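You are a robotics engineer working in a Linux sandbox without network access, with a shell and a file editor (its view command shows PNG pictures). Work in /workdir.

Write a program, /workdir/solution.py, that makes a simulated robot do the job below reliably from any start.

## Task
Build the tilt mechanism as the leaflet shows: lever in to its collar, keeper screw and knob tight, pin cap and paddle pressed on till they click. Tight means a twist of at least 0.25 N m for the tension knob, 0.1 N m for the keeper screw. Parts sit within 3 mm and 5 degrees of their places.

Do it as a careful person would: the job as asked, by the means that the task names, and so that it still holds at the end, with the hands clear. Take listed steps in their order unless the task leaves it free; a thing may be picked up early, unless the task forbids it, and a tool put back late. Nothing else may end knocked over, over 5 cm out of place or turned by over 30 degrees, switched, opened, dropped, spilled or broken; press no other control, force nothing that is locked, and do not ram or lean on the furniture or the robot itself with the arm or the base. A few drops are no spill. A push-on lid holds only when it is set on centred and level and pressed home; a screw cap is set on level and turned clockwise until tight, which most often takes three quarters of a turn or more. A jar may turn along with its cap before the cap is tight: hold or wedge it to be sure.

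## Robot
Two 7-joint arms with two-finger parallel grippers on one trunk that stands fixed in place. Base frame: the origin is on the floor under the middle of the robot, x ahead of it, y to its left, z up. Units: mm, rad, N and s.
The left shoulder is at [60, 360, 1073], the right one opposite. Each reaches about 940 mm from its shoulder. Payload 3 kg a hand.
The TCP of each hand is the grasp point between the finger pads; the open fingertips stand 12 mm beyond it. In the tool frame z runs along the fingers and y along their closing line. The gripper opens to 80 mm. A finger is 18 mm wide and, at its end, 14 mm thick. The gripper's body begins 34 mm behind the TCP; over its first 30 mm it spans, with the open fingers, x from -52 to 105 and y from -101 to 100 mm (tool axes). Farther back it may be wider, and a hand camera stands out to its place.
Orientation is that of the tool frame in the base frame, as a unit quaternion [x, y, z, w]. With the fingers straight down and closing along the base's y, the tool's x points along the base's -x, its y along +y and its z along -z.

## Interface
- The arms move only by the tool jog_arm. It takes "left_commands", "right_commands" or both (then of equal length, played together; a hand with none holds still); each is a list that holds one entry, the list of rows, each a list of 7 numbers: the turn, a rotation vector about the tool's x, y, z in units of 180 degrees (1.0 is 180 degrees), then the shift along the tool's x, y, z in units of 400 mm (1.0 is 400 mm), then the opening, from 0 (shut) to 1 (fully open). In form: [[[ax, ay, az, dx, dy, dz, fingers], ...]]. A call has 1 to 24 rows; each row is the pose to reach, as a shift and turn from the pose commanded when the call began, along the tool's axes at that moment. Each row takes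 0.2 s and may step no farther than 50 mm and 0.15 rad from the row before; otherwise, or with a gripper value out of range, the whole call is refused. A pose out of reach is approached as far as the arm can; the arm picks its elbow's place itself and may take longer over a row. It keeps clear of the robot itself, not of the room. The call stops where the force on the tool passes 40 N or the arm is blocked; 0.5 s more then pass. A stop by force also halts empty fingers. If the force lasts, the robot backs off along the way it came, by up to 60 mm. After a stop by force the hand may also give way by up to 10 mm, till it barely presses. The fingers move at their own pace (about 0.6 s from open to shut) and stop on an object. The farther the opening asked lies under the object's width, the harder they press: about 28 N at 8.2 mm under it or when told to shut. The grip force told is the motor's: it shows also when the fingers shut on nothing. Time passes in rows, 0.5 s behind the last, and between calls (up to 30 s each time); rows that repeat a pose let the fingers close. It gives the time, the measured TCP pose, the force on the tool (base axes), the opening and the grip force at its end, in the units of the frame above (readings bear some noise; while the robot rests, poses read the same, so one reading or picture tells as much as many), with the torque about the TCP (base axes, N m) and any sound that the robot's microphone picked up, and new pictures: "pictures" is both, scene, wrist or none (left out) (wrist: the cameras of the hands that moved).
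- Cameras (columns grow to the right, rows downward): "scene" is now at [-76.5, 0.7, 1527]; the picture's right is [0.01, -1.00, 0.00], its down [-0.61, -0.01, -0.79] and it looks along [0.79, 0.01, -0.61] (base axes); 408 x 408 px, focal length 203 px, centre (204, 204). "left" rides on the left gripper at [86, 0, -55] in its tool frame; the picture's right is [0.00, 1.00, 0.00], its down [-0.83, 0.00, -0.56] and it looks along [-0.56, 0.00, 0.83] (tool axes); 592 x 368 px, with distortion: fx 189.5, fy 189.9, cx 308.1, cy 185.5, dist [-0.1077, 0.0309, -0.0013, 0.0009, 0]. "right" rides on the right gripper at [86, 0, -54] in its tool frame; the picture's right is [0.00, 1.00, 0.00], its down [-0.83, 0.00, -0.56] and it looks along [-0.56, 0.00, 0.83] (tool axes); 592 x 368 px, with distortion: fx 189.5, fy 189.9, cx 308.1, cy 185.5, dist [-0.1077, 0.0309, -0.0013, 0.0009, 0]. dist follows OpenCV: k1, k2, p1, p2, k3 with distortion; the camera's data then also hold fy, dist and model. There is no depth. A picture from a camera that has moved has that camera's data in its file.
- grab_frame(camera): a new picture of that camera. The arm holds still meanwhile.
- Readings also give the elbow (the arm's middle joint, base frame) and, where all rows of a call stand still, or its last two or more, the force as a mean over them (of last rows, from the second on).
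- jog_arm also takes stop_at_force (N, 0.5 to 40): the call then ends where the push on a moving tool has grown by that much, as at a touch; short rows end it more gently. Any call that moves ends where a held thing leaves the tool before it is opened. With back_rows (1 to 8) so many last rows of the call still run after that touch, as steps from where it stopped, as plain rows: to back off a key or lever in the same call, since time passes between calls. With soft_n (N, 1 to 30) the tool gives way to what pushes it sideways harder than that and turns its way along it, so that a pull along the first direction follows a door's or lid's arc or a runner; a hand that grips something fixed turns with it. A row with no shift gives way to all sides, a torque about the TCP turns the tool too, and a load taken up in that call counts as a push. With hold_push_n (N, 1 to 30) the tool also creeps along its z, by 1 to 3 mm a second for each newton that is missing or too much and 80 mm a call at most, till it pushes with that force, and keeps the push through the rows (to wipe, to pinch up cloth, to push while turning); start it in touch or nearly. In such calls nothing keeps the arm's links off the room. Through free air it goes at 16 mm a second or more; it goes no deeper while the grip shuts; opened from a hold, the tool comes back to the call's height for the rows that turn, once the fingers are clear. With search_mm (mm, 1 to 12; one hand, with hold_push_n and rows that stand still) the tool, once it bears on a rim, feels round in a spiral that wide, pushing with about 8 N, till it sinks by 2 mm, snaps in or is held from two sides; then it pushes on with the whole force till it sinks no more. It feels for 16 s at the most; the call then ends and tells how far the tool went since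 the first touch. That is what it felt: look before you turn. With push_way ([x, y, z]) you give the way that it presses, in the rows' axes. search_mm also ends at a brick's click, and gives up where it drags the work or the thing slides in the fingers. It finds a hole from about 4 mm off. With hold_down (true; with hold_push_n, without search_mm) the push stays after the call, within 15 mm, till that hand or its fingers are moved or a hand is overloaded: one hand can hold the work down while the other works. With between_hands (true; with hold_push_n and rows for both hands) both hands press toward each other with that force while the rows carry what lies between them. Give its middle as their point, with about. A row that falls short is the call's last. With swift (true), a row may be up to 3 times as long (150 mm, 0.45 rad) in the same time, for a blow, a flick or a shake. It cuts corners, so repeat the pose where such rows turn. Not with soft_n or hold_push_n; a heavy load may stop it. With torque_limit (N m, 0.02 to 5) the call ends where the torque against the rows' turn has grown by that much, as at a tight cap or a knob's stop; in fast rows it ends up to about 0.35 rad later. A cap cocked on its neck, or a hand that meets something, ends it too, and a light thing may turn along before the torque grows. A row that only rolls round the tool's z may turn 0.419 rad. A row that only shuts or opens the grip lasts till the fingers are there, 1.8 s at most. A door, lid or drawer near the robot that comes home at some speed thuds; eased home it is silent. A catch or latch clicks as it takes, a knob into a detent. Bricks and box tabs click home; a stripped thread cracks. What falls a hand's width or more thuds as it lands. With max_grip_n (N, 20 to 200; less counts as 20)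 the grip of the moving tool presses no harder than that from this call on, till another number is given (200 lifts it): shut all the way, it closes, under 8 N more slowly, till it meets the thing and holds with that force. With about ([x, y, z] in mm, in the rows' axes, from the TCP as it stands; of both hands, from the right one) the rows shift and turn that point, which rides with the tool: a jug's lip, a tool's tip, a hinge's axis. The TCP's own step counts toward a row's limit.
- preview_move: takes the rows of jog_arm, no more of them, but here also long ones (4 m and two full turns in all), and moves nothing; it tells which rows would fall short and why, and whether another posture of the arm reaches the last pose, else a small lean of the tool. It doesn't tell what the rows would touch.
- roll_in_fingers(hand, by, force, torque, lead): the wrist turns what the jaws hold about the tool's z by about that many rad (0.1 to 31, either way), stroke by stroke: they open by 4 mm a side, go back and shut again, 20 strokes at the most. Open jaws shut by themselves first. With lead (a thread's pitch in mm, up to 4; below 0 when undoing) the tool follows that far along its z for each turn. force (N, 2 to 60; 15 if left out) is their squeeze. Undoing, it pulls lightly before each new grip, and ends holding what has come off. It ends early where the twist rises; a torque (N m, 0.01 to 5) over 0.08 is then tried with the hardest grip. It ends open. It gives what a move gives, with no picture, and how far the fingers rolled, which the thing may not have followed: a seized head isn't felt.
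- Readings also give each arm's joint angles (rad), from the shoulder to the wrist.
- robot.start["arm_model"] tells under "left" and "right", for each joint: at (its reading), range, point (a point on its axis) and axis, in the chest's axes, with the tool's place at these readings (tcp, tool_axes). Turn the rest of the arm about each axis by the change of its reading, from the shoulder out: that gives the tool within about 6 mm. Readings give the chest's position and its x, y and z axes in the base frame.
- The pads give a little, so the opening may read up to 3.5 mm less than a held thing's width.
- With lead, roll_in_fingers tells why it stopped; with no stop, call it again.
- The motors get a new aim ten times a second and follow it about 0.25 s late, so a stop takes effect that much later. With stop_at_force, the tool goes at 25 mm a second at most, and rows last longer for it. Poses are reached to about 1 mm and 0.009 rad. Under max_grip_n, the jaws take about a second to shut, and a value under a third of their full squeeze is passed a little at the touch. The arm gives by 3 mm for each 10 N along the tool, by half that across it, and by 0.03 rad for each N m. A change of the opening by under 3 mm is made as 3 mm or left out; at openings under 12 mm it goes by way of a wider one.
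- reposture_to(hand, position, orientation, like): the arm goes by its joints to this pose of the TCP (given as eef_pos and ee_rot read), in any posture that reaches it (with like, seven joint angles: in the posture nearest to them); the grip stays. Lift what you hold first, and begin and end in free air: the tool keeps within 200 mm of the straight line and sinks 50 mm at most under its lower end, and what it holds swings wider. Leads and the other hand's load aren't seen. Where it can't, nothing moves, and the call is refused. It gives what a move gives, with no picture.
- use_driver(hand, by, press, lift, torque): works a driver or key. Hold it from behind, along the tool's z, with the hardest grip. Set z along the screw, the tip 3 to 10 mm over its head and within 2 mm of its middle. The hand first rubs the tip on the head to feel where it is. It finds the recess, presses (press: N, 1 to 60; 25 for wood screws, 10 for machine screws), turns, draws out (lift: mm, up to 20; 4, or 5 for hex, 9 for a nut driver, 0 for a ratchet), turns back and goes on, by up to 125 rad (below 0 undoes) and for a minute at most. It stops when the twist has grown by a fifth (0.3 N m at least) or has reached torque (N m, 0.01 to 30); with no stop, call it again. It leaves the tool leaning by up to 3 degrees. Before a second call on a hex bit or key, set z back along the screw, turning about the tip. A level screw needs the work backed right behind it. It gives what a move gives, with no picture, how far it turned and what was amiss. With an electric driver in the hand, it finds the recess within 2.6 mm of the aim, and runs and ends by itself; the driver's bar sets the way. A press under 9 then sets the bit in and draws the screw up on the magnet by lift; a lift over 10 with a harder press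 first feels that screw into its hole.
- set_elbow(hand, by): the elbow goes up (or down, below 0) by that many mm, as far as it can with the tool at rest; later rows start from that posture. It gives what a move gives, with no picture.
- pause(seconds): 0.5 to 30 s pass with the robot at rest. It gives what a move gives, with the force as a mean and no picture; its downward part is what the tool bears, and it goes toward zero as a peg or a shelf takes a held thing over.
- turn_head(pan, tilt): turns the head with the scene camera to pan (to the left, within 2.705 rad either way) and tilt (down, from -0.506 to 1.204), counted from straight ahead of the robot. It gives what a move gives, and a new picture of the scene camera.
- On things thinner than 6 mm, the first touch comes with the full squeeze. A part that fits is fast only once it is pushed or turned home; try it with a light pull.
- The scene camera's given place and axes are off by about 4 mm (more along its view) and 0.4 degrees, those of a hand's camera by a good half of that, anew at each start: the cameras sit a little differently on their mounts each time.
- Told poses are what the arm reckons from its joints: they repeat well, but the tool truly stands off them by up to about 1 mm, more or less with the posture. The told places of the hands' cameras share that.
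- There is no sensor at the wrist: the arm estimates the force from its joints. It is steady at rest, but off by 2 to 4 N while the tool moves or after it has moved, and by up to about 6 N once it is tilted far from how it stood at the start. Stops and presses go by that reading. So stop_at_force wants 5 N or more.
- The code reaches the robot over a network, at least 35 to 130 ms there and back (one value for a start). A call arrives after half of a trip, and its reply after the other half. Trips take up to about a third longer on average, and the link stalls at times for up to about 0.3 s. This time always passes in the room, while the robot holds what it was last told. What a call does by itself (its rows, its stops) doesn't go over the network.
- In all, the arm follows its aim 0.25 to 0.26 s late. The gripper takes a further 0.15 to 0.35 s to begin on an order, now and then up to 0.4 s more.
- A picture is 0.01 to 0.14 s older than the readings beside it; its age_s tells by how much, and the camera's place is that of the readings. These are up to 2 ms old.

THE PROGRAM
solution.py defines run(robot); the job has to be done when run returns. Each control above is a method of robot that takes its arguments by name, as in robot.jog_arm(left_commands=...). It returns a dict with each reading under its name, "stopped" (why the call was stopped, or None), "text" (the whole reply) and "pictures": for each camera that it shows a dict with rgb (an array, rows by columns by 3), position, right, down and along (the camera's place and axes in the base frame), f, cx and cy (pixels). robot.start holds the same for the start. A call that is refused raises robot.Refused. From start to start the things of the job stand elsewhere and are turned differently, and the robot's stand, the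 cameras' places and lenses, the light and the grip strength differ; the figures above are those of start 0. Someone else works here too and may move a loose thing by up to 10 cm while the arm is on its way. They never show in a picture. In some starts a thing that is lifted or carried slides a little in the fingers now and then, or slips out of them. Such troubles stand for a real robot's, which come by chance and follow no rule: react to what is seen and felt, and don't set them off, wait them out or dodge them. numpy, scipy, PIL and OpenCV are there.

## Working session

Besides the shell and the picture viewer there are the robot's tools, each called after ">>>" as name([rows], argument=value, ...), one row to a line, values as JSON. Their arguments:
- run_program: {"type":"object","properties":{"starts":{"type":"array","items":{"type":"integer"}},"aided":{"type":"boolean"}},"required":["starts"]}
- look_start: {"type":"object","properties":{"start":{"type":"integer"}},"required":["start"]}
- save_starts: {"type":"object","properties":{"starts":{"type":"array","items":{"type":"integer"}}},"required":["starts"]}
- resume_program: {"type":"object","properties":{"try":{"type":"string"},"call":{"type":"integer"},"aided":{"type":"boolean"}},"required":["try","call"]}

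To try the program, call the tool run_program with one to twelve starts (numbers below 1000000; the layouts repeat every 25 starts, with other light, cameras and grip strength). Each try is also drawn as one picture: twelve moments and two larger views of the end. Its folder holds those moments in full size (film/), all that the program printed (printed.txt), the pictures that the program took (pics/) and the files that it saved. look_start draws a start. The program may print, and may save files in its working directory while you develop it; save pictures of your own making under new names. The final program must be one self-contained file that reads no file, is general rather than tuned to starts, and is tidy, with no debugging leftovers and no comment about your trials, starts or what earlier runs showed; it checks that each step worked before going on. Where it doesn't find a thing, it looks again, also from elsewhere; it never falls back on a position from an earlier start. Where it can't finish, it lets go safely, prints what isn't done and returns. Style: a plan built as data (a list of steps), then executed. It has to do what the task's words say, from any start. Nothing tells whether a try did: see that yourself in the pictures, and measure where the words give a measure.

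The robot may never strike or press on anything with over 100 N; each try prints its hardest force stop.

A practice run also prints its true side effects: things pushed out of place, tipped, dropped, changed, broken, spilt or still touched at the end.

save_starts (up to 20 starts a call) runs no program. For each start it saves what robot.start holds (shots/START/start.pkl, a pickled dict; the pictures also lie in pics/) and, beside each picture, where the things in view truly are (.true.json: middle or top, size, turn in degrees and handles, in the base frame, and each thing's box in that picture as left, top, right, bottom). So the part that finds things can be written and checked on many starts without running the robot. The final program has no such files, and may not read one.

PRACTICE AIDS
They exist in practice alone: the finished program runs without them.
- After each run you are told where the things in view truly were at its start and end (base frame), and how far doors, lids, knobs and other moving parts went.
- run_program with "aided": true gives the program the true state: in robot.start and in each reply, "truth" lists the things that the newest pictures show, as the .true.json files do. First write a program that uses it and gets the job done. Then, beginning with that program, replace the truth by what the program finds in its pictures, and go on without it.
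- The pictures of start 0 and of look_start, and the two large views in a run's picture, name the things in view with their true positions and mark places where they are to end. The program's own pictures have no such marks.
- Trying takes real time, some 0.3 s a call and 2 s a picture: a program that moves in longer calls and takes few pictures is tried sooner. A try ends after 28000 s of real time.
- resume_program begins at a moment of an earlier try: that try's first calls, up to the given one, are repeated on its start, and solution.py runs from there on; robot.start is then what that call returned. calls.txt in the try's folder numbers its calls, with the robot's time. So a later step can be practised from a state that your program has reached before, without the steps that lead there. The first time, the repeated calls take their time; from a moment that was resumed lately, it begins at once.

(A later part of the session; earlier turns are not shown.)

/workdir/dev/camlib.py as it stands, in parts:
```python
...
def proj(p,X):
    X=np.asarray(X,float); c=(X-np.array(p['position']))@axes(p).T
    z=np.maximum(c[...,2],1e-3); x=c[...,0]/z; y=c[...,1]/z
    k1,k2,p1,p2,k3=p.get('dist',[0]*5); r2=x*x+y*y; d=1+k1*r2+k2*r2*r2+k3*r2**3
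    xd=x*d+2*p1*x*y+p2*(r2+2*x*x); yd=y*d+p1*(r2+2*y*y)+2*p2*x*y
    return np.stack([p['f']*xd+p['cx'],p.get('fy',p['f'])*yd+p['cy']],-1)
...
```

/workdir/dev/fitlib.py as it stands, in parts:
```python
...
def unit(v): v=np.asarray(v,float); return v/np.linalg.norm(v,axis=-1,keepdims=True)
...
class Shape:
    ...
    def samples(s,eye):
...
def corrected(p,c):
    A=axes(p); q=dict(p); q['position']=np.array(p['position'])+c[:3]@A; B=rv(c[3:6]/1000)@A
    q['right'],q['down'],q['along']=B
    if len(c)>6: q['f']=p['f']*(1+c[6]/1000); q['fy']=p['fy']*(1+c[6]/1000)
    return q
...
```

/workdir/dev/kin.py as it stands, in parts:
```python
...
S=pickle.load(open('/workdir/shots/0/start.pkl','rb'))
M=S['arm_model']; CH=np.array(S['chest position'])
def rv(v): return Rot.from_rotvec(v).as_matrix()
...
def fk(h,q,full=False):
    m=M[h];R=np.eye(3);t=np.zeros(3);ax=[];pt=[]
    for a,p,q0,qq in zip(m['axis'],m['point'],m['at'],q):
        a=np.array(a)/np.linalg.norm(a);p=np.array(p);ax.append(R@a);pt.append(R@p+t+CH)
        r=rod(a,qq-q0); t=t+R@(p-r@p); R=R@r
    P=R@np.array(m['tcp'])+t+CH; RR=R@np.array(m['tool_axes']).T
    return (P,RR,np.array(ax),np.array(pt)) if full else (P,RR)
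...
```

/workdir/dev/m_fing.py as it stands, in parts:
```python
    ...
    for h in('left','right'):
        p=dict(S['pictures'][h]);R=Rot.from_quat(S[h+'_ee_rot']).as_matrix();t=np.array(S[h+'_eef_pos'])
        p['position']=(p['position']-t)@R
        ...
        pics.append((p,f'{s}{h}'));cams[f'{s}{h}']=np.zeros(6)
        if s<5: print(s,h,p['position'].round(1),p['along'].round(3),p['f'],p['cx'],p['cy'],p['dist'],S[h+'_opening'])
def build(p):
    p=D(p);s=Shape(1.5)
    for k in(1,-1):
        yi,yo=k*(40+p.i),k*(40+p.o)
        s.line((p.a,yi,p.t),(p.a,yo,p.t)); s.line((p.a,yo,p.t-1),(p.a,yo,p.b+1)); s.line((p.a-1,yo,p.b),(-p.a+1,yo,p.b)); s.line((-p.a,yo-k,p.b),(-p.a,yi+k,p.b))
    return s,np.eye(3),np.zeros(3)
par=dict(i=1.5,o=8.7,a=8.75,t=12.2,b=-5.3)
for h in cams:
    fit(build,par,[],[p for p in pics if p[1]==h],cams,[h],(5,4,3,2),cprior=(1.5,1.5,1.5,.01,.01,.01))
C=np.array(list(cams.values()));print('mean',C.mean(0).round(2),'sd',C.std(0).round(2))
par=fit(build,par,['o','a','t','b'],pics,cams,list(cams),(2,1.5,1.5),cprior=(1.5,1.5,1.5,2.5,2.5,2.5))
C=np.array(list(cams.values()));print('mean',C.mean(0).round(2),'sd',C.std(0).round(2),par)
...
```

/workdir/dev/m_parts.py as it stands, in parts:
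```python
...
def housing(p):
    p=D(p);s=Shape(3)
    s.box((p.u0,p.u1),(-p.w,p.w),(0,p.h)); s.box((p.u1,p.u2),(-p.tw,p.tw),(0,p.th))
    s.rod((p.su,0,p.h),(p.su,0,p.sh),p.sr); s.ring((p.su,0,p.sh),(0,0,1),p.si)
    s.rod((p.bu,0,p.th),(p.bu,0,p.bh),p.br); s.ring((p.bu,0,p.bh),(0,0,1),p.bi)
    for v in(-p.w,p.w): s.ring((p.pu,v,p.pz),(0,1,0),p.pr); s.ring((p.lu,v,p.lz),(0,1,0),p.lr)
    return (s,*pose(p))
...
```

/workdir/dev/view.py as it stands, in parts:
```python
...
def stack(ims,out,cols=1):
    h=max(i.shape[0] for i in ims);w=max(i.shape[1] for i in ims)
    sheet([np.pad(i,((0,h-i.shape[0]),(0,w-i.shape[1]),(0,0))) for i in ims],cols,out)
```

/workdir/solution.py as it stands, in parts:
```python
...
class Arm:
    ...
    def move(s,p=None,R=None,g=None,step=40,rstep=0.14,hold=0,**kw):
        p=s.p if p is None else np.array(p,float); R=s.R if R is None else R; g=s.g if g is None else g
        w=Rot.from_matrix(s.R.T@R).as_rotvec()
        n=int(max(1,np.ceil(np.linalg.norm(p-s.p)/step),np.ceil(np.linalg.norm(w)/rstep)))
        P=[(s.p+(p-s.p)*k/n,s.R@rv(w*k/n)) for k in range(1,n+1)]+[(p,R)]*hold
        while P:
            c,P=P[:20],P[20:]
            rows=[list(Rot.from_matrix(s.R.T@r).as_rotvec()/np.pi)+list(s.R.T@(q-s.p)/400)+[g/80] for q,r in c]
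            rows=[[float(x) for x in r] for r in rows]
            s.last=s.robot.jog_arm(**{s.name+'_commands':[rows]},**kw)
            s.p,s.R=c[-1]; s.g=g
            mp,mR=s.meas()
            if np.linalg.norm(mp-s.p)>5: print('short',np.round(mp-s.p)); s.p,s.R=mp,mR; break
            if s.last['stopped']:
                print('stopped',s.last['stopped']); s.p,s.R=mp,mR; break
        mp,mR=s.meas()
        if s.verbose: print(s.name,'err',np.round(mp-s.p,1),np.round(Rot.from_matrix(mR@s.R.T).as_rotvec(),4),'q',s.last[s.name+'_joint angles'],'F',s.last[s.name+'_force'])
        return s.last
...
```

View /workdir/tmp/a.png

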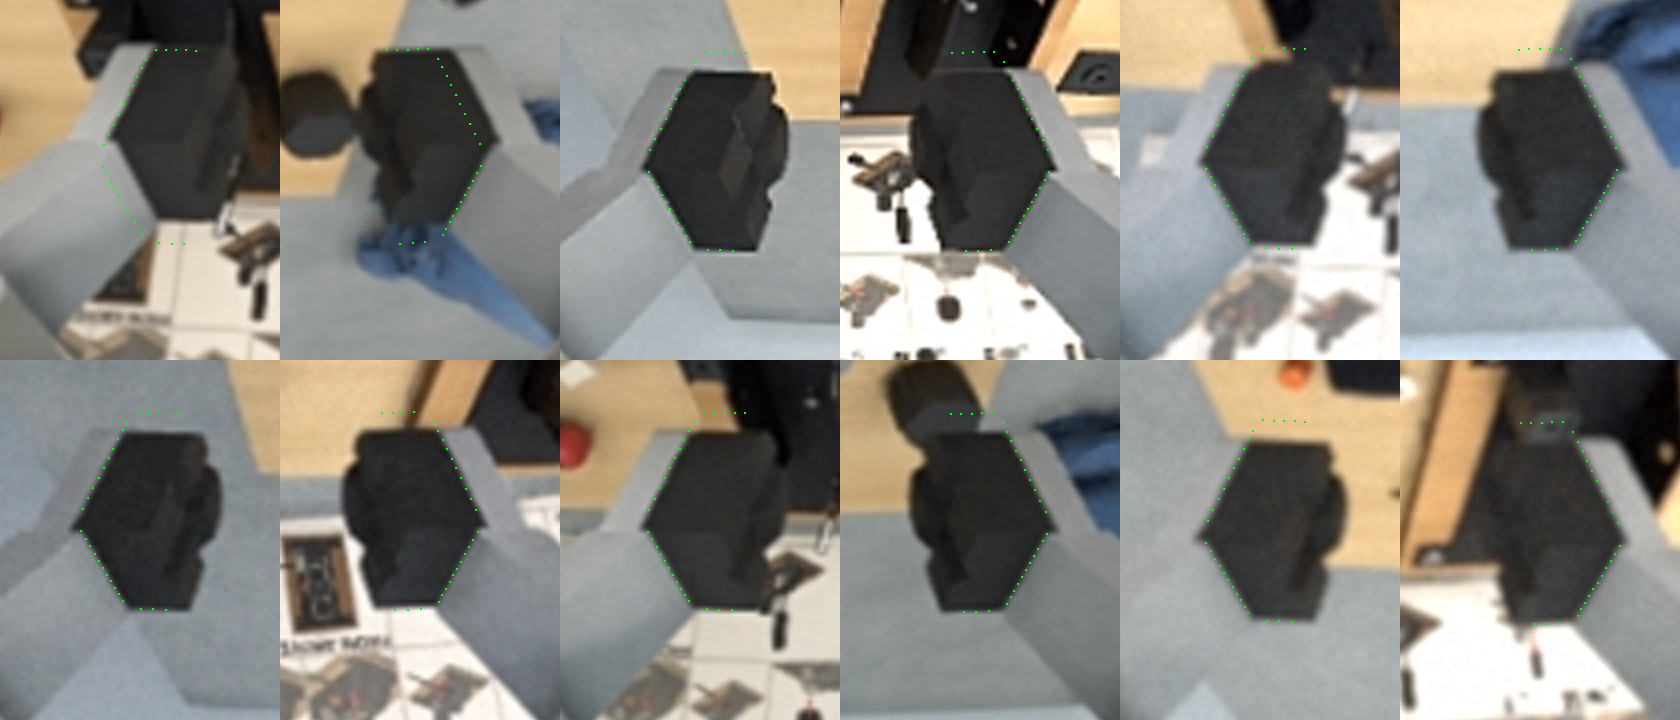

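```bash
cd /workdir; python3 - <<'E'
s=open('dev/m_fing.py').read()
s=s.replace("        if s<5: print","        if 0: print")
s=s.replace("par=dict(i=1.5,o=8.7,a=8.75,t=12.2,b=-5.3)","par=dict(i=2,o=8.6,a=9,t=8,b=-5.4)")
s=s.replace("for h in cams:\n","""def coarse(p,h):
    g=cv2.GaussianBlur(np.log(p['rgb'].mean(2)+15).astype(np.float32),(0,0),1.)
    best=None
    P_,T_=build(par)[0].samples(p['position']); C=np.c_[0*P_[:,0],np.sign(P_[:,1])*44,0*P_[:,0]+1]
    for dz in(-2,0,2):
      for dx in np.arange(-4,4.1,.5):
        for dy in np.arange(-4,4.1,.5):
            c=np.array([dx,dy,dz,0,0,0.]);q=corrected(p,c);uv=proj(q,P_);d=unit(proj(q,P_+T_*.1)-uv);n=np.c_[-d[:,1],d[:,0]];n*=np.sign(((uv-proj(q,C))*n).sum(1))[:,None]
            f=lambda m:cv2.remap(g,m[None,:,0].astype(np.float32),m[None,:,1].astype(np.float32),1)
            sc=np.tanh((f(uv+n)-f(uv-n))*2).mean()
            if best is None or sc>best[0]: best=sc,c
    cams[h]=best[1]
for p,h in pics: coarse(p,h)
for h in cams:
""").replace("(5,4,3,2)","(2,2)").replace("cprior=(1.5,1.5,1.5,2.5,2.5,2.5))","cprior=(1.5,1.5,1.5,.01,.01,.01))")
open('dev/m_fing.py','w').write(s)
E
python3 dev/m_fing.py | tail -3
```

```text
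mean [ 0.42  1.25  0.22  0.   -0.    0.  ] sd [1.73 1.21 1.39 0.   0.   0.  ]
rms 0.14 inl 0.59 o=9.0 a=9.6 t=9.3(0.3) b=-4.6(0.3)
mean [ 0.43  0.08  0.04  0.   -0.    0.  ] sd [1.74 1.21 1.42 0.   0.   0.  ] {'i': 2, 'o': np.float64(8.97220640245264), 'a': np.float64(9.601152100585775), 't': np.float64(9.301833688233344), 'b': np.float64(-4.551867154483264)}
```

View /workdir/tmp/a.png

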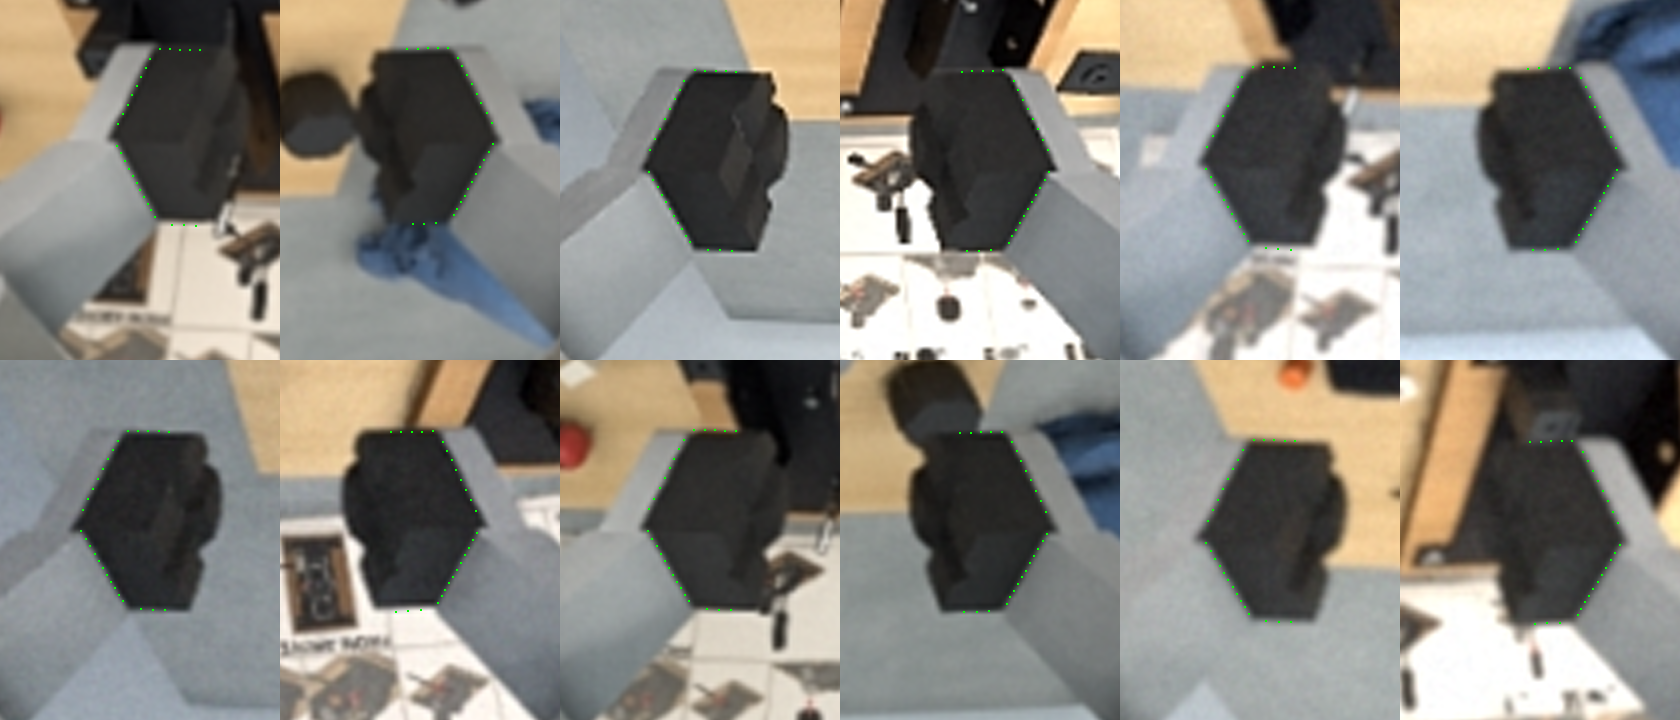

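```bash
cd /workdir
cat > src/a_geometry.py <<'E'
"""Builds the chair tilt mechanism of the leaflet with two arms and their hand cameras.

Every part has a small solid model. The models are found in the pictures by their edges, they tell the
planner where a hand has room, and they give each part's seat on the plate. The job itself is the list
PLAN at the end of this file. Lengths are in mm, angles in degrees unless named otherwise; poses are 4 x 4.
"""
import copy
from dataclasses import dataclass, field

import cv2
import numpy as np
from scipy.spatial.transform import Rotation


class Trouble(Exception):
    """Something did not go as planned; the step may be tried again."""


# ---------------------------------------------------------------- poses

X, Y, Z = np.eye(3)


def norm(v):
    return np.linalg.norm(v, axis=-1)


def unit(v):
    v = np.asarray(v, float)
    return v / np.maximum(norm(v), 1e-9)[..., None]


def shift(*v):
    pose = np.eye(4)
    pose[:3, 3] = np.ravel(v)
    return pose


def turn(axis, degrees):
    pose = np.eye(4)
    pose[:3, :3] = cv2.Rodrigues(unit(axis) * np.radians(degrees))[0]
    return pose


def twist(v):
    """The pose that shifts by v[:3] and turns by the rotation vector v[3:]."""
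    return shift(v[:3]) @ turn(v[3:], norm(v[3:]))


def inv(pose):
    out = np.eye(4)
    out[:3, :3] = pose[:3, :3].T
    out[:3, 3] = -pose[:3, 3] @ pose[:3, :3]
    return out


def apply(pose, points):
    return np.asarray(points, float) @ pose[:3, :3].T + pose[:3, 3]


def rotvec(pose):
    return Rotation.from_matrix(pose[..., :3, :3]).as_rotvec(degrees=True)


def heading(pose):
    return np.degrees(np.arctan2(pose[1, 0], pose[0, 0]))


def angle(a, b):
    return np.degrees(np.arccos(np.clip((unit(a) * unit(b)).sum(-1), -1, 1)))


def swing(a, b):
    """The least turn that takes direction a to direction b."""
    axis = np.cross(a, b)
    return turn(axis if norm(axis) > 1e-9 else frame(a)[:3, 0], angle(a, b))


def frame(z, origin=(0, 0, 0)):
    """A pose whose z axis is the given direction and whose y axis is level."""
    z = unit(z)
    y = unit(np.cross(Z, z)) if abs(z[2]) < 0.9999 else Y
    pose = shift(origin)
    pose[:3, :3] = np.column_stack([np.cross(y, z), y, z])
    return pose


def about(pose, point, rotation):
    return shift(point) @ rotation @ shift(-np.asarray(point)) @ pose


def blend(a, b, share):
    v = rotvec(inv(a) @ b)
    pose = a @ turn(v, norm(v) * share)
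    pose[:3, 3] = a[:3, 3] + share * (b[:3, 3] - a[:3, 3])
    return pose


DOWN = turn(Y, 180)


# ---------------------------------------------------------------- solid models

class Shape:
    """A union of convex solids, with the edges that a camera can see and a cloud of surface points."""

    def __init__(self, step=3.0):
        self.step = step
        self.solids, self.rods = [], []
        self.points = self.tangents = self.cloud = self.corners = np.zeros((0, 3))

    def _edge(self, points, tangents):
        self.points = np.vstack([self.points, points])
        self.tangents = np.vstack([self.tangents, np.broadcast_to(tangents, np.shape(points))])
        return self

    def line(self, a, b):
        a, b = np.array(a, float), np.array(b, float)
        n = int(norm(b - a) / self.step + 0.4)
        return self._edge(a + (b - a) * ((np.arange(n) + 0.5) / max(n, 1))[:, None], unit(b - a))

    def loop(self, corners):
        for i in range(len(corners)):
            self.line(corners[i - 1], corners[i])
        return self

    def ring(self, centre, axis, radius):
        u, v = frame(axis)[:3, :2].T
        n = max(12, int(2 * np.pi * radius / self.step) // 4 * 4)
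        t = np.arange(n)[:, None] * 2 * np.pi / n
        return self._edge(centre + radius * (u * np.cos(t) + v * np.sin(t)), v * np.cos(t) - u * np.sin(t))

    def _solid(self, low, high, normals):
        """Adds the convex solid between two matching outlines."""
        corners = np.vstack([low, high])
        self.solids.append((normals, (corners @ normals.T).max(0)))
        self.corners = np.vstack([self.corners, corners])
        spans = lambda a, b, gap: np.linspace(a, b, int(np.max(norm(b - a)) / gap) + 2)
        rims = [np.vstack([spans(c[i - 1], c[i], 4)[1:] for i in range(len(c))]) for c in (low, high)]
        if len(rims[0]) != len(rims[1]):
            rims = [low, high]
        caps = [spans(r[::2], r.mean(0) + 0 * r[::2], 8).reshape(-1, 3) for r in rims]
        walls = [spans(low, high, 4).reshape(-1, 3), spans(rims[0][::2], rims[1][::2], 8).reshape(-1, 3)]
        cloud = np.vstack([self.cloud, *rims, *walls, *caps])
        self.cloud = cloud[np.sort(np.unique(np.round(cloud / 3), axis=0, return_index=True)[1])]

    def prism(self, outline, low, high, axes=(0, 1, 2), edges=True):
        basis = np.eye(3)[list(axes)]
        a, b = (np.c_[np.array(outline, float), np.full(len(outline), h)] @ basis for h in (low, high))
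        sides = unit(np.cross(np.roll(a, -1, 0) - a, basis[2]))
        sides *= np.sign(((a - a.mean(0)) * sides).sum(1))[:, None]
        self._solid(a, b, np.vstack([sides, basis[2], -basis[2]]))
        if edges:
            self.loop(a).loop(b)
            for p, q in zip(a, b):
                self.line(p, q)
        return self

    def box(self, x, y, z, edges=True):
        return self.prism([(x[0], y[0]), (x[1], y[0]), (x[1], y[1]), (x[0], y[1])], *z, edges=edges)

    def rod(self, low, high, radius, top=None, at=(0, 0), rims=(True, True), edges=True):
        """A cylinder or cone along z."""
        top = radius if top is None else top
        a, b = np.array([*at, low], float), np.array([*at, high], float)
        t = np.arange(16)[:, None] * np.pi / 8
        out = X * np.cos(t) + Y * np.sin(t)
        sides = unit(np.c_[out[:, :2], np.full(16, (radius - top) / (high - low))])
        self._solid(a + out * radius, b + out * top, np.vstack([sides, Z, -Z]))
        if edges:
            self.rods.append((a, b, radius, top))
            for wanted, centre, r in zip(rims, (a, b), (radius, top)):
                if wanted:
                    self.ring(centre, Z, r)
        return self

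    def edges(self, eye):
        """The edge points and their tangents that are seen from eye."""
        points, tangents = [self.points], [self.tangents]
        for a, b, r0, r1 in self.rods:
            n = int((b[2] - a[2]) / self.step + 0.4)
            toward = (eye - a) * (1, 1, 0)
            c = min(r0 / max(norm(toward), 1e-6), 1)
            share = ((np.arange(n) + 0.5) / max(n, 1))[:, None]
            for side in (1, -1):
                out = unit(toward) * c + side * np.cross(Z, unit(toward)) * np.sqrt(1 - c * c)
                points.append(a + (b - a) * share + out * (r0 + (r1 - r0) * share))
                tangents.append(np.tile(unit(b - a + out * (r1 - r0)), (n, 1)))
        points, tangents = np.vstack(points), np.vstack(tangents)
        seen = ~self.hides(points, eye, -0.2)
        return points[seen], tangents[seen]

    def hides(self, points, eye, grow):
        hidden = np.zeros(len(points), bool)
        for normals, offsets in self.solids:
            rate = (eye - points) @ normals.T
            t = (offsets + grow - points @ normals.T) / np.where(np.abs(rate) < 1e-9, 1e-9, rate)
            enter = np.where(rate <= -1e-9, t, 0).max(1)
            hidden |= np.maximum(enter, 0) < np.minimum(np.where(rate > -1e-9, t, 1).min(1), 1)
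        return hidden

    def distance(self, points):
        """A lower bound of each point's distance from the shape, negative inside."""
        return np.min([(normals @ points.T - offsets[:, None]).max(0) for normals, offsets in self.solids], 0)
E
cat > src/b_models.py <<'E'


def plate_shape():
    """x runs toward the stud, y to the side of the pin's head, z up from the foot."""
    s = Shape(4).box((-125, 125), (-88, 88), (0, 18)).box((-112.5, 112.5), (-58.4, 45.1), (18, 20.4), edges=False)
    half = [(83.7, 45.1), (83.7, 80.3), (112.5, 80.3), (112.5, -80.3), (83.7, -80.3), (83.7, -58.4)]
    s.loop([(x, y, 20.5) for x, y in half + [(-x, y) for x, y in half[::-1]]])
    for side in (1, -1):
        s.prism([(-98.2, 20.5), (39.7, 20.5), (39.7, 32), (21.7, 65), (-62.5, 65), (-98.2, 28)],
                *sorted((30.2 * side, 33 * side)), axes=(0, 2, 1))
        for y in (30.2 * side, 33 * side):
            s.ring((PIVOT[0], y, PIVOT[1]), Y, 4.6).ring((LEVER_HOLE[0], y, LEVER_HOLE[1]), Y, 4.3)
        s.ring((98.4, 67.2 * side, 23), Z, 6.6).ring((-98.4, 67.2 * side, 23), Z, 6.6)
    s.rod(20.5, 31.3, 3.1, at=(PEG, 0)).rod(20.5, 82, 3.5, at=(STUD, 0))
    return s.box((-87.3, -63.6), (-57, -33.3), (20.5, 58.5)).ring((*SCREW_HOLE, 58.5), Z, 2.4)


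def housing_shape():
    s = Shape(3).box((-75, 8.4), (-28.8, 28.8), (0, 50.7)).box((8.4, 74.8), (-24.4, 24.4), (0, 3.6))
    s.rod(50.7, 77.2, 19.5, at=(SOCKET, 0)).ring((SOCKET, 0, 77.2), Z, 15.2).ring((51.2, 0, 5.5), Z, 10.3)
    for y in (-28.8, 28.8):
        s.ring((-9.4, y, 22.3), Y, 4.3).ring((-61.5, y, 31), Y, 4.3)
    return s


def keeper_shape():
    s = Shape(2).box((-26.2, -0.9), (-7.6, 7.6), (18, 40.3)).box((-0.9, 25.9), (-7.6, 7.6), (18, 20.5))
    s.box((-26.2, -18.5), (-7.6, 7.6), (0, 18)).box((-9.2, -0.9), (-7.6, 7.6), (0, 18))
    return s.ring((15.9, 0, 20.5), Z, 3)


def paddle_shape():
    outline = [(-9, 24), (9, 24), (21.3, 41), (21.3, 70.5), (15, 77), (-15, 77), (-21.3, 70.5), (-21.3, 41)]
    return Shape(3).prism(outline, -7.7, 7.7, axes=(1, 2, 0)).rod(0, 24, 7.5)


def gripper_shape(opening):
    s = Shape().prism([(-19, -34), (19, -34), (31, -72), (31, -122), (-31, -122), (-31, -72)], -103, 103, (0, 2, 1), False)
    for side in (1, -1):
        y = lambda d: side * (opening / 2 + d)
        s.box((-9.2, 9.2), sorted((y(0), y(14))), (-5, 12), False)
        s.prism([(y(8), -5), (y(14), -5), (y(26), -24), (y(26), -34), (y(10), -34)], -10.5, 10.5, (1, 2, 0), False)
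    s.box((-53, -25), (-25, 25), (-84, -36), False).box((20, 75), (-80, -20), (-150, -105), False)
    s.prism([(75, -58), (93, -45), (114, -66), (100, -83), (30, -102), (30, -85)], -20, 20, (0, 2, 1), False)
    return s.rod(-290, -100, 47, edges=False)


def pad_marks(opening):
    """The edges between the dark pads and the fingers, as the hand's own camera sees them."""
    s = Shape(1.5)
    for side in (1, -1):
        inner, outer = side * (opening / 2 + 2), side * (opening / 2 + 9)
        s.line((9.6, inner, 9.3), (9.6, outer, 9.3)).line((9.6, outer, 8.3), (9.6, outer, -3.5))
        s.line((8.6, outer, -4.55), (-8.6, outer, -4.55)).line((-9.6, outer - side, -4.55), (-9.6, inner + side, -4.55))
    return s


# Places on the plate and in the housing.
PEG, STUD, SOCKET = -20.3, 66.3, -35.5
PIVOT, LEVER_HOLE, SCREW_HOLE = (5.7, 43.4), (-46.4, 52.4), (-76, -45)

# Round parts have their z along their axis and their origin at the end that goes in first.
SHAPES = {
    "plate": plate_shape(),
    "stop": Shape(2).rod(0, 14, 11).ring((0, 0, 14), Z, 4.3),
    "housing": housing_shape(),
    "pin": Shape(2).rod(0, 4, 2.3, 3.9, rims=(True, False)).rod(4, 78, 3.9, rims=(False, False)).rod(78, 91.5, 7.9),
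    "cap": Shape(1.5).rod(0, 15.2, 8.4, rims=(True, False)).rod(15.2, 16.7, 8.4, 7),
    "spring": Shape(2.5).rod(0, 39.2, 17).ring((0, 0, 39.2), Z, 13.1),
    "sleeve": Shape(3).rod(0, 37, 23).ring((0, 0, 37), Z, 18.5),
    "washer": Shape(2).rod(0, 4.8, 17.1).ring((0, 0, 4.8), Z, 5.3),
    "knob": Shape(3).rod(0, 6, 18).rod(6, 41, 26.3),
    "lever": Shape(3).rod(0, 5, 2.4, 3.8, rims=(True, False)).rod(5, 220, 3.8, rims=(False, True)).rod(74, 77.3, 8.7),
    "keeper": keeper_shape(),
    "screw": Shape(1).rod(0, 12, 2.5).rod(12, 15.5, 5.2),
    "paddle": paddle_shape(),
    "gas lift": Shape(4).rod(0, 25, 12, 13.9, rims=(True, False)).rod(25, 85, 13.9, rims=(False, False)).rod(85, 200, 24.4),
    "screwdriver": Shape(4).rod(0, 102, 3).rod(102, 155, 10.5, 16, rims=(True, False)).rod(155, 202, 16, rims=(False, True)),
}

SEATS = {
    "stop": shift(PEG, 0, 21),
    "housing": shift(15.1, 0, 21),
    "pin": frame(Y, (PIVOT[0], -45, PIVOT[1])),
    "cap": frame(-Y, (PIVOT[0], -33.3, PIVOT[1])),
    "spring": shift(STUD, 0, 24.5),
    "sleeve": shift(STUD, 0, 24.5),
    "washer": shift(STUD, 0, 64.5),
    "knob": shift(STUD, 0, 69.5),
    "lever": frame(-Y, (LEVER_HOLE[0], 41, LEVER_HOLE[1])),
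    "keeper": shift(SCREW_HOLE[0] + 15.9, SCREW_HOLE[1], 40.5) @ turn(Z, 180),
    "screw": shift(*SCREW_HOLE, 49),
    "paddle": frame(-Y, (LEVER_HOLE[0], -160, LEVER_HOLE[1])),
    "gas lift": shift(15.1 + SOCKET, 0, 72),
}
E
cat > src/c_camera.py <<'E'


# ---------------------------------------------------------------- pictures and edge fitting

class Shot:
    """One picture of a hand's camera, with where it was taken from."""

    def __init__(self, picture, hand):
        self.rgb = np.asarray(picture["rgb"], np.float32)
        self.smooth = cv2.GaussianBlur(self.rgb, (0, 0), 0.6)
        self.focal = np.array([picture["f"], picture["fy"]])
        self.centre = np.array([picture["cx"], picture["cy"]])
        self.dist = np.array(picture["dist"], float)
        self.told = shift(picture["position"])
        axes = np.column_stack([picture["right"], picture["down"], picture["along"]])
        self.told[:3, :3] = Rotation.from_matrix(axes).as_matrix()
        self.hand, self.tool, self.opening = hand, hand.pose, hand.opening
        self.blockers = [(hand.shape(), hand.pose)]

    @property
    def camera(self):
        return self.told @ twist(self.hand.mount)

    def carried(self, move):
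        """The same picture as if everything in it had been moved."""
        other = copy.copy(self)
        other.told, other.tool = move @ self.told, move @ self.tool
        other.blockers = [(shape, move @ pose) for shape, pose in self.blockers]
        return other

    def _distort(self, x, y):
        k1, k2, p1, p2, k3 = self.dist
        r2 = np.minimum(x * x + y * y, 5)
        k = 1 + r2 * (k1 + r2 * (k2 + r2 * k3))
        return np.stack([x * k + 2 * p1 * x * y + p2 * (r2 + 2 * x * x), y * k + p1 * (r2 + 2 * y * y) + 2 * p2 * x * y], -1)

    def project(self, points):
        c = apply(inv(self.camera), points)
        depth = np.maximum(c[..., 2], 1e-3)
        return self._distort(c[..., 0] / depth, c[..., 1] / depth) * self.focal + self.centre

    def rays(self, pixels):
        goal = (np.asarray(pixels, float) - self.centre) / self.focal
        xy = goal.copy()
        for _ in range(12):
            xy += goal - self._distort(xy[..., 0], xy[..., 1])
        return unit(np.concatenate([xy, np.ones_like(xy[..., :1])], -1) @ self.camera[:3, :3].T)

    def sees(self, points, blockers=()):
        """Which points lie inside the picture and behind none of the blockers."""
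        u, v = self.project(points).T
        seen = (u > 4) & (v > 4) & (u < self.rgb.shape[1] - 5) & (v < self.rgb.shape[0] - 5)
        eye = self.camera[:3, 3]
        for shape, pose in [*self.blockers, *blockers]:
            if seen.any():
                back = inv(pose)
                solids = shape if shape is not self.blockers[0][0] else shape.front
                seen[seen] = ~solids.hides(apply(back, points[seen]), apply(back, eye), 1.2)
        return seen

    def sample(self, image, pixels, method=cv2.INTER_LINEAR):
        grid = np.asarray(pixels, np.float32).reshape(-1, 2)
        rows = -(-len(grid) // 4096)
        padded = np.resize(grid, (rows, min(len(grid), 4096), 2))
        values = cv2.remap(image, padded[..., 0], padded[..., 1], method, borderMode=cv2.BORDER_REPLICATE)
        return values.reshape(-1, *image.shape[2:])[:len(grid)].reshape(*np.shape(pixels)[:-1], *image.shape[2:])

    def outline(self, shape, pose, blockers=(), everything=False):
        """The model's visible edge points, their pixels and the edges' normals in the picture."""
        points, tangents = shape.edges(apply(inv(pose), self.camera[:3, 3]))
        points, tangents = apply(pose, points), tangents @ pose[:3, :3].T
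        if not everything:
            seen = self.sees(points, blockers)
            points, tangents = points[seen], tangents[seen]
        pixels = self.project(points)
        along = unit(self.project(points + 0.1 * tangents) - pixels)
        return points, pixels, along[:, ::-1] * (-1, 1)

    def match(self, shape, pose, reach, blockers=(), everything=False):
        """Looks across each model edge for the picture's edge.

        Returns the points, the pixels that each moves across its edge per mm, the edge's offset and its weight.
        """
        points, pixels, normals = self.outline(shape, pose, blockers, everything)
        if not len(points):
            return points, points, np.zeros(0), np.zeros(0)
        steps = np.arange(-reach - 1, reach + 1.01, 0.5)
        across = pixels[:, None] + normals[:, None] * steps[:, None]
        along = (normals[:, ::-1] * (1, -1))[:, None]
        profile = sum(self.sample(self.smooth, across + k * along, cv2.INTER_CUBIC) for k in (-1, 0, 1)) / 3
        slope, steps = norm(profile[:, 2:] - profile[:, :-2]), steps[1:-1]
        middle = slope[:, 1:-1]
        peaks = (middle > slope[:, :-2]) & (middle >= slope[:, 2:])
        merit = peaks * np.sqrt(middle) * np.exp(-0.85 * (steps[1:-1] / reach) ** 2)
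        i, j = np.arange(len(points)), merit.argmax(1) + 1
        a, b, c = slope[i, j - 1], slope[i, j], slope[i, j + 1]
        offsets = steps[j] + np.clip(0.25 * (a - c) / np.minimum(a - 2 * b + c, -1e-6), -0.5, 0.5)
        gains = np.stack([((self.project(points + 0.1 * axis) - pixels) * normals).sum(1) * 10 for axis in np.eye(3)], 1)
        return points, gains, offsets, np.clip((b - 5) / 20, 0, 1) * peaks.any(1)


def leverage(points, gains, axes):
    """Pixels per mm of shift and per degree of turn about the axes of a pose."""
    turning = np.cross(points - axes[:3, 3], gains) * np.pi / 180
    return np.hstack([gains @ axes[:3, :3], turning @ axes[:3, :3]])


def robust_step(jacobian, offsets, weights, slack, so_far, reach):
    """A least-squares step that disregards outliers and is drawn back by the slack; also its covariance."""
    prior, step = 1 / np.maximum(np.asarray(slack, float), 1e-4) ** 2, np.zeros(len(slack))
    for width in (0.6, 0.4, 0.3, 0.25, 0.25):
        w = weights / (1 + ((offsets - jacobian @ step) / (max(reach, 1.6) * width)) ** 2) ** 2
        spread = np.linalg.inv(jacobian.T @ (jacobian * w[:, None]) + np.diag(prior))
        step = spread @ (jacobian.T @ (w * offsets) - prior * so_far)
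    return step, spread


@dataclass
class Fit:
    pose: np.ndarray
    support: float  # the share of the visible edge that the pictures confirm
    count: int
    spread: np.ndarray


def fit(shape, pose, shots, slack, reaches=(4, 3, 2, 1.5), blockers=(), axes=None):
    """Moves a model onto its edges in the shots. slack: how far it may shift along and turn about the axes."""
    axes = shift(apply(pose, shape.corners.mean(0))) if axes is None else axes
    delta, now = np.zeros(6), pose
    for reach in reaches:
        points, gains, offsets, weights = map(np.concatenate, zip(*(s.match(shape, now, reach, blockers) for s in shots)))
        jacobian = leverage(points, gains, axes @ shift(delta[:3]))
        step, spread = robust_step(jacobian, offsets, weights, slack, delta, reach)
        delta = delta + step
        now = axes @ twist(delta) @ inv(axes) @ pose
    support = (weights * np.exp(-((offsets - jacobian @ step) / 0.7) ** 2)).sum() / max(len(weights), 1)
    return Fit(now, support, len(weights), np.sqrt(np.diag(spread)))


def find_pads(hand, shots):
    """A first value of how the camera sits on its mount, from where the dark pads show."""
    grid = np.arange(-5, 5.1, 0.5)
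    trials = np.array([(x, y, z) for z in np.arange(-4.5, 4.6, 1.5) for x in grid for y in grid])
    merit = np.zeros(len(trials))
    hand.mount = np.zeros(6)
    for shot in shots:
        points, pixels, normals = shot.outline(pad_marks(shot.opening), shot.tool, everything=True)
        middles = np.outer(np.sign(apply(inv(shot.tool), points)[:, 1]), (0, shot.opening / 2 + 4, 0)) + Z
        normals = normals * np.sign(((pixels - shot.project(apply(shot.tool, middles))) * normals).sum(1))[:, None]
        moved = shot.project(points - (trials @ shot.camera[:3, :3].T)[:, None])
        tone = cv2.GaussianBlur(np.log(shot.rgb.mean(2) + 15), (0, 0), 1)
        merit += np.tanh(2 * (shot.sample(tone, moved + normals) - shot.sample(tone, moved - normals))).mean(1)
    hand.mount[:3] = trials[merit.argmax()]


def calibrate(hand, shots, plate=None):
    """Refines the camera's mount from the pads and, if given, from the plate, whose refined pose is returned."""
    slack, delta = np.array([2, 2, 2, 0.25, 0.25, 0.25, 5, 5, 5, 0.05, 0.05, 2]), np.zeros(6)
    for reach in (2.5, 2, 1.5, 1.5):
        blocks = []
        for shot in shots:
            points, gains, offsets, weights = shot.match(pad_marks(shot.opening), shot.tool, reach, everything=True)
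            blocks.append((np.c_[-leverage(points, gains, shot.camera), 0 * gains, 0 * gains], offsets, weights * 8 / len(shots)))
            if plate is not None:
                now = plate @ twist(delta)
                points, gains, offsets, weights = shot.match(SHAPES["plate"], now, reach)
                blocks.append((np.c_[-leverage(points, gains, shot.camera), leverage(points, gains, now)], offsets, weights * 0.3))
        step, _ = robust_step(*map(np.concatenate, zip(*blocks)), slack, np.r_[hand.mount, delta], reach)
        hand.mount, delta = hand.mount + step[:6], delta + step[6:]
    return None if plate is None else plate @ twist(delta)
E
cat > src/d_hand.py <<'E'


# ---------------------------------------------------------------- arms

class Arm:
    """The kinematics of one arm, for many postures at once."""

    def __init__(self, model, chest):
        self.at, self.limits = np.array(model["at"]), np.array(model["range"])
        self.limits[3, 0] = max(self.limits[3, 0], 0.5)
        self.axes, self.points = unit(model["axis"]) @ chest[:3, :3].T, apply(chest, model["point"])
        self.tool = shift(model["tcp"])
        self.tool[:3, :3] = Rotation.from_matrix(np.array(model["tool_axes"]).T).as_matrix()
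        self.tool = chest @ self.tool
        self.shoulder = self.points[0]
        self.cross = np.array([np.cross(np.eye(3), axis) for axis in self.axes])

    def forward(self, joints):
        """The tool's poses, and the joints' axes and points."""
        n = len(joints)
        rotation, origin = np.tile(np.eye(3), (n, 1, 1)), np.zeros((n, 3))
        axes, points = np.zeros((n, 7, 3)), np.zeros((n, 7, 3))
        for j, k in enumerate(self.cross):
            t = (joints[:, j] - self.at[j])[:, None, None]
            axes[:, j], points[:, j] = rotation @ self.axes[j], rotation @ self.points[j] + origin
            rotation = rotation @ (np.eye(3) + np.sin(t) * k + (1 - np.cos(t)) * (k @ k))
            origin = points[:, j] - rotation @ self.points[j]
        poses = np.tile(np.eye(4), (n, 1, 1))
        poses[:, :3, :3], poses[:, :3, 3] = rotation, origin
        return poses @ self.tool, axes, points

    def solve(self, goals, seeds, rounds=30):
        """Joint angles for the goals, found from the seeds, and whether each goal is reached."""
        joints = np.array(np.broadcast_to(seeds, (len(goals), 7)), float)
        low, high = self.limits[:, 0] + 0.04, self.limits[:, 1] - 0.04
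        for _ in range(rounds):
            poses, axes, points = self.forward(joints)
            error = np.c_[(goals[:, :3, 3] - poses[:, :3, 3]) / 300,
                          np.radians(rotvec(goals[:, :3, :3] @ poses[:, :3, :3].transpose(0, 2, 1)))]
            if norm(error).max() < 1e-3:
                break
            jacobian = np.concatenate([np.cross(axes, poses[:, None, :3, 3] - points) / 300, axes], 2).transpose(0, 2, 1)
            ease = np.tile([1, 1, 0.35, 1, 1, 1, 1], (len(goals), 1))
            for _ in range(2):
                eased = (jacobian * ease[:, None]).transpose(0, 2, 1)
                step = (eased @ np.linalg.solve(jacobian @ eased + 1e-3 * np.eye(6), error[..., None]))[..., 0]
                ease = ease * ~(((joints <= low) & (step < 0)) | ((joints >= high) & (step > 0)))
            step *= np.minimum(1, 0.4 / np.maximum(np.abs(step).max(1), 1e-9))[:, None]
            joints = np.clip(joints + step, low, high)
        return joints, norm(error) < 4e-3

    def strain(self, goals):
        """For each goal how awkward its easiest posture is (infinite if there is none), and that posture."""
        goals = np.array(goals)
        seeds = [(0.2, 0.4, 0.1, 1.6, 0, 1.1, roll) for roll in (0.4, -2.2)]
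        joints, reached = self.solve(np.concatenate([goals] * len(seeds)), np.repeat(seeds, len(goals), 0))
        room = np.minimum(joints - self.limits[:, 0], self.limits[:, 1] - joints)
        cost = (np.maximum(1 - room / 0.45, 0) ** 2).sum(1) * 4 + np.maximum(np.abs(joints[:, 2]) - 0.3, 0) * 2
        cost = np.where(reached, cost + 0.1 * np.abs(joints[:, 6]) + 0.2 * np.abs(joints[:, 4]), np.inf).reshape(len(seeds), -1)
        return cost.min(0), joints.reshape(len(seeds), -1, 7)[cost.argmin(0), np.arange(len(goals))]


class Hand:
    """One arm's gripper and camera, and the plain motions."""

    shapes = {}

    def __init__(self, robot, name):
        self.robot, self.name, self.side = robot, name, 1 if name == "left" else -1
        chest = shift(robot.start["chest position"])
        chest[:3, :3] = np.array(robot.start["chest axes"]).T
        self.arm = Arm(robot.start["arm_model"][name], chest)
        self.mount = np.zeros(6)
        self.other = self.held = self.hold = None  # held: a part's name; hold: its pose in the tool's frame
        self.read(robot.start)
        self.asked = min(self.opening, 80)
        self.lens = inv(self.pose) @ Shot(robot.start["pictures"][name], self).told

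    def read(self, reply):
        self.pose = shift(reply[self.name + "_eef_pos"])
        self.pose[:3, :3] = Rotation.from_quat(reply[self.name + "_ee_rot"]).as_matrix()
        self.opening, self.joints = reply[self.name + "_opening"], np.array(reply[self.name + "_joint angles"])
        self.force, self.moment = np.array(reply[self.name + "_force"]), np.array(reply[self.name + "_moment"])

    def call(self, control, **arguments):
        reply = getattr(self.robot, control)(**arguments)
        self.read(reply)
        self.other.read(reply)
        return reply

    def shape(self, opening=None):
        key = int(round(self.opening if opening is None else opening))
        if key not in self.shapes:
            self.shapes[key] = gripper_shape(key)
            self.shapes[key].front = copy.copy(self.shapes[key])
            self.shapes[key].front.solids = self.shapes[key].solids[:5]
        return self.shapes[key]

    def look(self):
        return Shot(self.robot.grab_frame(camera=self.name)["pictures"][self.name], self)

    def rows(self, poses, openings=None, **options):
        """Runs through the poses, one a row, till they are done or a call is stopped."""
        openings = [self.asked] * len(poses) if openings is None else openings
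        origin = self.pose
        for first in range(0, len(poses), 24):
            steps = [inv(origin) @ pose for pose in poses[first:first + 24]]
            rows = [[*(rotvec(step) / 180), *(step[:3, 3] / 400), np.clip(opening / 80, 0, 1)]
                    for step, opening in zip(steps, openings[first:])]
            reply = self.call("jog_arm", **{self.name + "_commands": [np.array(rows).tolist()]}, **options)
            origin, self.asked = poses[first + len(rows) - 1], openings[first + len(rows) - 1]
            if reply["stopped"] or norm(self.pose[:3, 3] - origin[:3, 3]) > 8:
                break
        return reply

    def route(self, goals, step=40, degrees=7.5):
        """Rows along straight lines through the goals."""
        poses, last = [], self.pose
        for goal in goals:
            n = max(norm(goal[:3, 3] - last[:3, 3]) / step, norm(rotvec(inv(last) @ goal)) / degrees, 1)
            poses += [blend(last, goal, share) for share in np.linspace(0, 1, int(np.ceil(n)) + 1)[1:]]
            last = goal
        return poses

    def line(self, *goals, step=40, rest=0, **options):
        return self.rows(self.route(goals, step) + [goals[-1]] * rest, **options)

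    def miss(self, goal):
        """How far the tool is from the goal; a degree counts as 2 mm."""
        return max(norm(goal[:3, 3] - self.pose[:3, 3]), 2 * norm(rotvec(inv(self.pose) @ goal)))

    def settle(self, goal, within=0.3):
        for _ in range(4):
            if self.miss(goal) < within or self.line(goal, step=15, rest=1)["stopped"]:
                break

    def fingers(self, opening, **options):
        return self.rows([self.pose] * 3, [opening] * 3, **options)
E
cat > dev/build.sh <<'E'
#!/bin/sh
# build.sh [extra files]: concatenates src/*.py and the extras into solution.py
cd /workdir; cat src/*.py "$@" > solution.py; python3 -m py_compile solution.py
E
chmod +x dev/build.sh
cat > dev/exp1.py <<'E'

def run(robot):
    L,R=Hand(robot,'left'),Hand(robot,'right'); L.other,R.other=R,L
    np.set_printoptions(precision=2,suppress=True,linewidth=160)
    R.line(shift(480,-420,1050)@DOWN)
    plate=shift(790,140,749)
    shots=[]
    for az,el in((0,56),(-50,50),(50,50),(-90,56),(90,56),(0,40),(0,75)):
        tool=turn(Z,az)@turn(Y,el-56)@DOWN; cam=tool@L.lens
        goal=shift(np.array([770,140,790])-cam[:3,2]*200-cam[:3,3])@tool
        r=L.line(goal); e=[inv(goal)@L.pose]
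        for k in range(3):
            L.line(goal,rest=k); e.append(inv(goal)@L.pose)
        print(az,el,[ (x[:3,3].round(1).tolist(),round(norm(rotvec(x)),2)) for x in e])
        s=L.look(); shots.append(s); print('  lens',(inv(s.tool)@s.told)[:3,3],rotvec(inv(L.lens)@inv(s.tool)@s.told), L.arm.strain([goal]),L.joints)
    find_pads(L,shots); print(L.mount); calibrate(L,shots); print('pads',L.mount)
    for s in shots:
        f=fit(SHAPES['plate'],plate,[s],(5,5,5,0,0,2),axes=plate); print(f.pose[:3,3],round(heading(f.pose),2),round(f.support,2))
    p=calibrate(L,shots,plate); print('both',L.mount,p[:3,3])
    for s in shots:
        f=fit(SHAPES['plate'],plate,[s],(5,5,5,0,0,2),axes=plate); print(f.pose[:3,3],round(heading(f.pose),2),round(f.support,2))
    goal=shift(720,200,930)@DOWN; L.line(goal); L.settle(goal)
    for d in ((.3,0,0),(-.3,0,0),(0,.3,0),(0,-.5,0),(0,0,-.5),(1,0,0),(0,0,0),(0,0,0)):
        a=L.pose; L.rows([shift(d)@a]); print(d,(L.pose-a)[:3,3],L.force)
    r=L.fingers(0); print(r['text'], r.keys())
    r=L.line(shift(0,0,-5)@L.pose,pictures='wrist'); print(r['text'][-300:],r['pictures'].keys())
E
dev/build.sh dev/exp1.py
```

```text
(no output)
```

>>> run_program(starts=[19], aided=true)

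```text
start 19: the program ran to its end; ended at 53 s after 51 calls; force stops 0; side effects: none; picture: runs/007_start19/film.png
truly, at the start (base frame, mm): mechanism plate middle [790.0, 140.0, 790.0], turned -90.0 degrees; rubber stop middle [664.0, 470.0, 756.0], turned -90.0 degrees; rocker housing middle [695.0, 300.0, 787.0], turned -90.0 degrees; pivot pin middle [626.0, 421.0, 763.0], turned -180.0 degrees; tension spring middle [841.0, 361.0, 769.0], turned -8.0 degrees; spring sleeve middle [701.0, 560.0, 765.0], turned 137.0 degrees; spring washer middle [755.0, 425.0, 758.0], turned -90.0 degrees; height lever middle [621.0, -90.0, 763.0], turned -180.0 degrees; lever keeper middle [779.0, -214.0, 769.0], turned 77.0 degrees; short gas lift middle [682.0, -140.0, 777.0], turned 0.0 degrees; pin cap middle [795.0, -282.0, 757.0], turned 83.0 degrees; tension knob middle [784.0, 514.0, 770.0], turned -113.0 degrees; height paddle middle [763.0, -149.0, 757.0], turned 94.0 degrees; cross screwdriver middle [835.0, -150.0, 764.0], turned -90.0 degrees
truly, at the end (base frame, mm): mechanism plate middle [790.0, 140.0, 790.0], turned -90.0 degrees; rubber stop middle [664.0, 470.0, 756.0], turned -90.0 degrees; rocker housing middle [695.0, 300.0, 787.0], turned -90.0 degrees; pivot pin middle [626.0, 421.0, 763.0], turned -180.0 degrees; tension spring middle [841.0, 361.0, 769.0], turned -8.0 degrees; spring sleeve middle [701.0, 560.0, 765.0], turned 137.0 degrees; spring washer middle [755.0, 425.0, 758.0], turned -90.0 degrees; height lever middle [621.0, -90.0, 763.0], turned -180.0 degrees; lever keeper middle [779.0, -214.0, 769.0], turned 77.0 degrees; short gas lift middle [682.0, -140.0, 777.0], turned 0.0 degrees; pin cap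 middle [795.0, -282.0, 757.0], turned 83.0 degrees; tension knob middle [784.0, 514.0, 770.0], turned -113.0 degrees; height paddle middle [763.0, -149.0, 757.0], turned 94.0 degrees; mechanism parts board middle [760.0, 100.0, 757.0], turned -90.0 degrees; cross screwdriver middle [835.0, -150.0, 764.0], turned -90.0 degrees; leaflet middle [1076.0, 97.0, 873.0], turned -88.0 degrees
37] 0.04 0.55
[790.35 139.   747.15] 0.05 0.48
[790.67 140.2  747.34] 0.03 0.52
[789.79 139.12 747.36] 0.11 0.61
[790.05 140.62 747.22] 0.03 0.59
[790.03 140.62 747.2 ] 0.03 0.59
[790.05 140.63 747.2 ] 0.03 0.58
both [ 0.64  0.18  0.85  0.09  0.1  -0.2 ] [790.01 139.9  747.42]
[789.87 139.99 747.33] 0.15 0.55
[790.   139.56 747.16] 0.16 0.48
[790.15 139.87 747.2 ] 0.13 0.51
[789.99 139.8  747.55] 0.21 0.6
[790.07 140.08 747.34] 0.13 0.58
[790.06 140.08 747.32] 0.13 0.58
[790.07 140.09 747.32] 0.13 0.56
(0.3, 0, 0) [0. 0. 0.] [-0.2 -0.1  0.2]
(-0.3, 0, 0) [-0.2  0.  -0.1] [ 1.4  0.7 -0.6]
(0, 0.3, 0) [0.1 0.1 0.1] [ 1.2  0.8 -0.3]
(0, -0.5, 0) [ 0.  -0.1  0. ] [ 1.3  0.8 -0.7]
(0, 0, -0.5) [0. 0. 0.] [ 1.   0.8 -0.4]
(1, 0, 0) [ 1.1  0.2 -1. ] [-0.3  1.8 -1. ]
(0, 0, 0) [0. 0. 0.] [-0.1  1.7 -1. ]
(0, 0, 0) [0. 0. 0.] [-0.1  1.8 -1. ]
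clock: 52.4
left_eef_pos: [770.8, 118.4, 900.1]
left_ee_rot: [0.795, -0.607, -0.001, 0.001]
left_force: [-0.1, 1.7, -1.0]
left_mean force: [-0.11, 1.69, -1.03]
left_moment: [-0.2, 0.01, 0.12]
left_opening: 0.0
left_grasp_force: 33.6
left_joint angles: [-0.377, 1.536, 1.607, 1.176, -1.55, 1.62, -3.644]
left_elbow: [384.0, 400.0, 1086.7]
right_eef_pos: [479.8, -419.9, 1049.9]
right_ee_rot: [0.0, 1.0, 0.0, 0.0]
right_force: [-0.6, 0.3, -0.7]
right_mean force: [-0.6, 0.33, -0.63]
right_moment: [0.03, -0.08, -0.15]
right_opening: 80.0
right_grasp_force: 0.2
right_joint angles: [0.021, -0.353, -0.155, 2.499, -0.065, 0.993, -0.091]
right_elbow: [27.0, -373.1, 1397.9]
left joints allow a turn about the tool's z of: [0.0, -5.585]
chest position: [-0.1, -0.0, 1073.0]
chest axes: [[1.0, 0.0, 0.0], [0.0, 1.0, 0.0], [0.0, 0.0, 1.0]]
head pan, tilt: [0.082, 0.714] dict_keys(['stopped', 'text', 'clock', 'left_eef_pos', 'left_ee_rot', 'left_force', 'left_mean force', 'left_moment', 'left_opening', 'left_grasp_force', 'left_joint angles', 'left_elbow', 'right_eef_pos', 'right_ee_rot', 'right_force', 'right_mean force', 'right_moment', 'right_opening', 'right_grasp_force', 'right_joint angles', 'right_elbow', "left joints allow a turn about the tool's z of", 'chest position', 'chest axes', 'head pan, tilt', 'truth', 'pictures'])
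ht_joint angles: [0.021, -0.353, -0.155, 2.499, -0.065, 0.993, -0.091]
right_elbow: [27.0, -373.1, 1397.9]
left joints allow a turn about the tool's z of: [0.0, -5.585]
chest position: [-0.1, -0.0, 1073.0]
chest axes: [[1.0, 0.0, 0.0], [0.0, 1.0, 0.0], [0.0, 0.0, 1.0]]
head pan, tilt: [0.082, 0.714] dict_keys(['left'])
```

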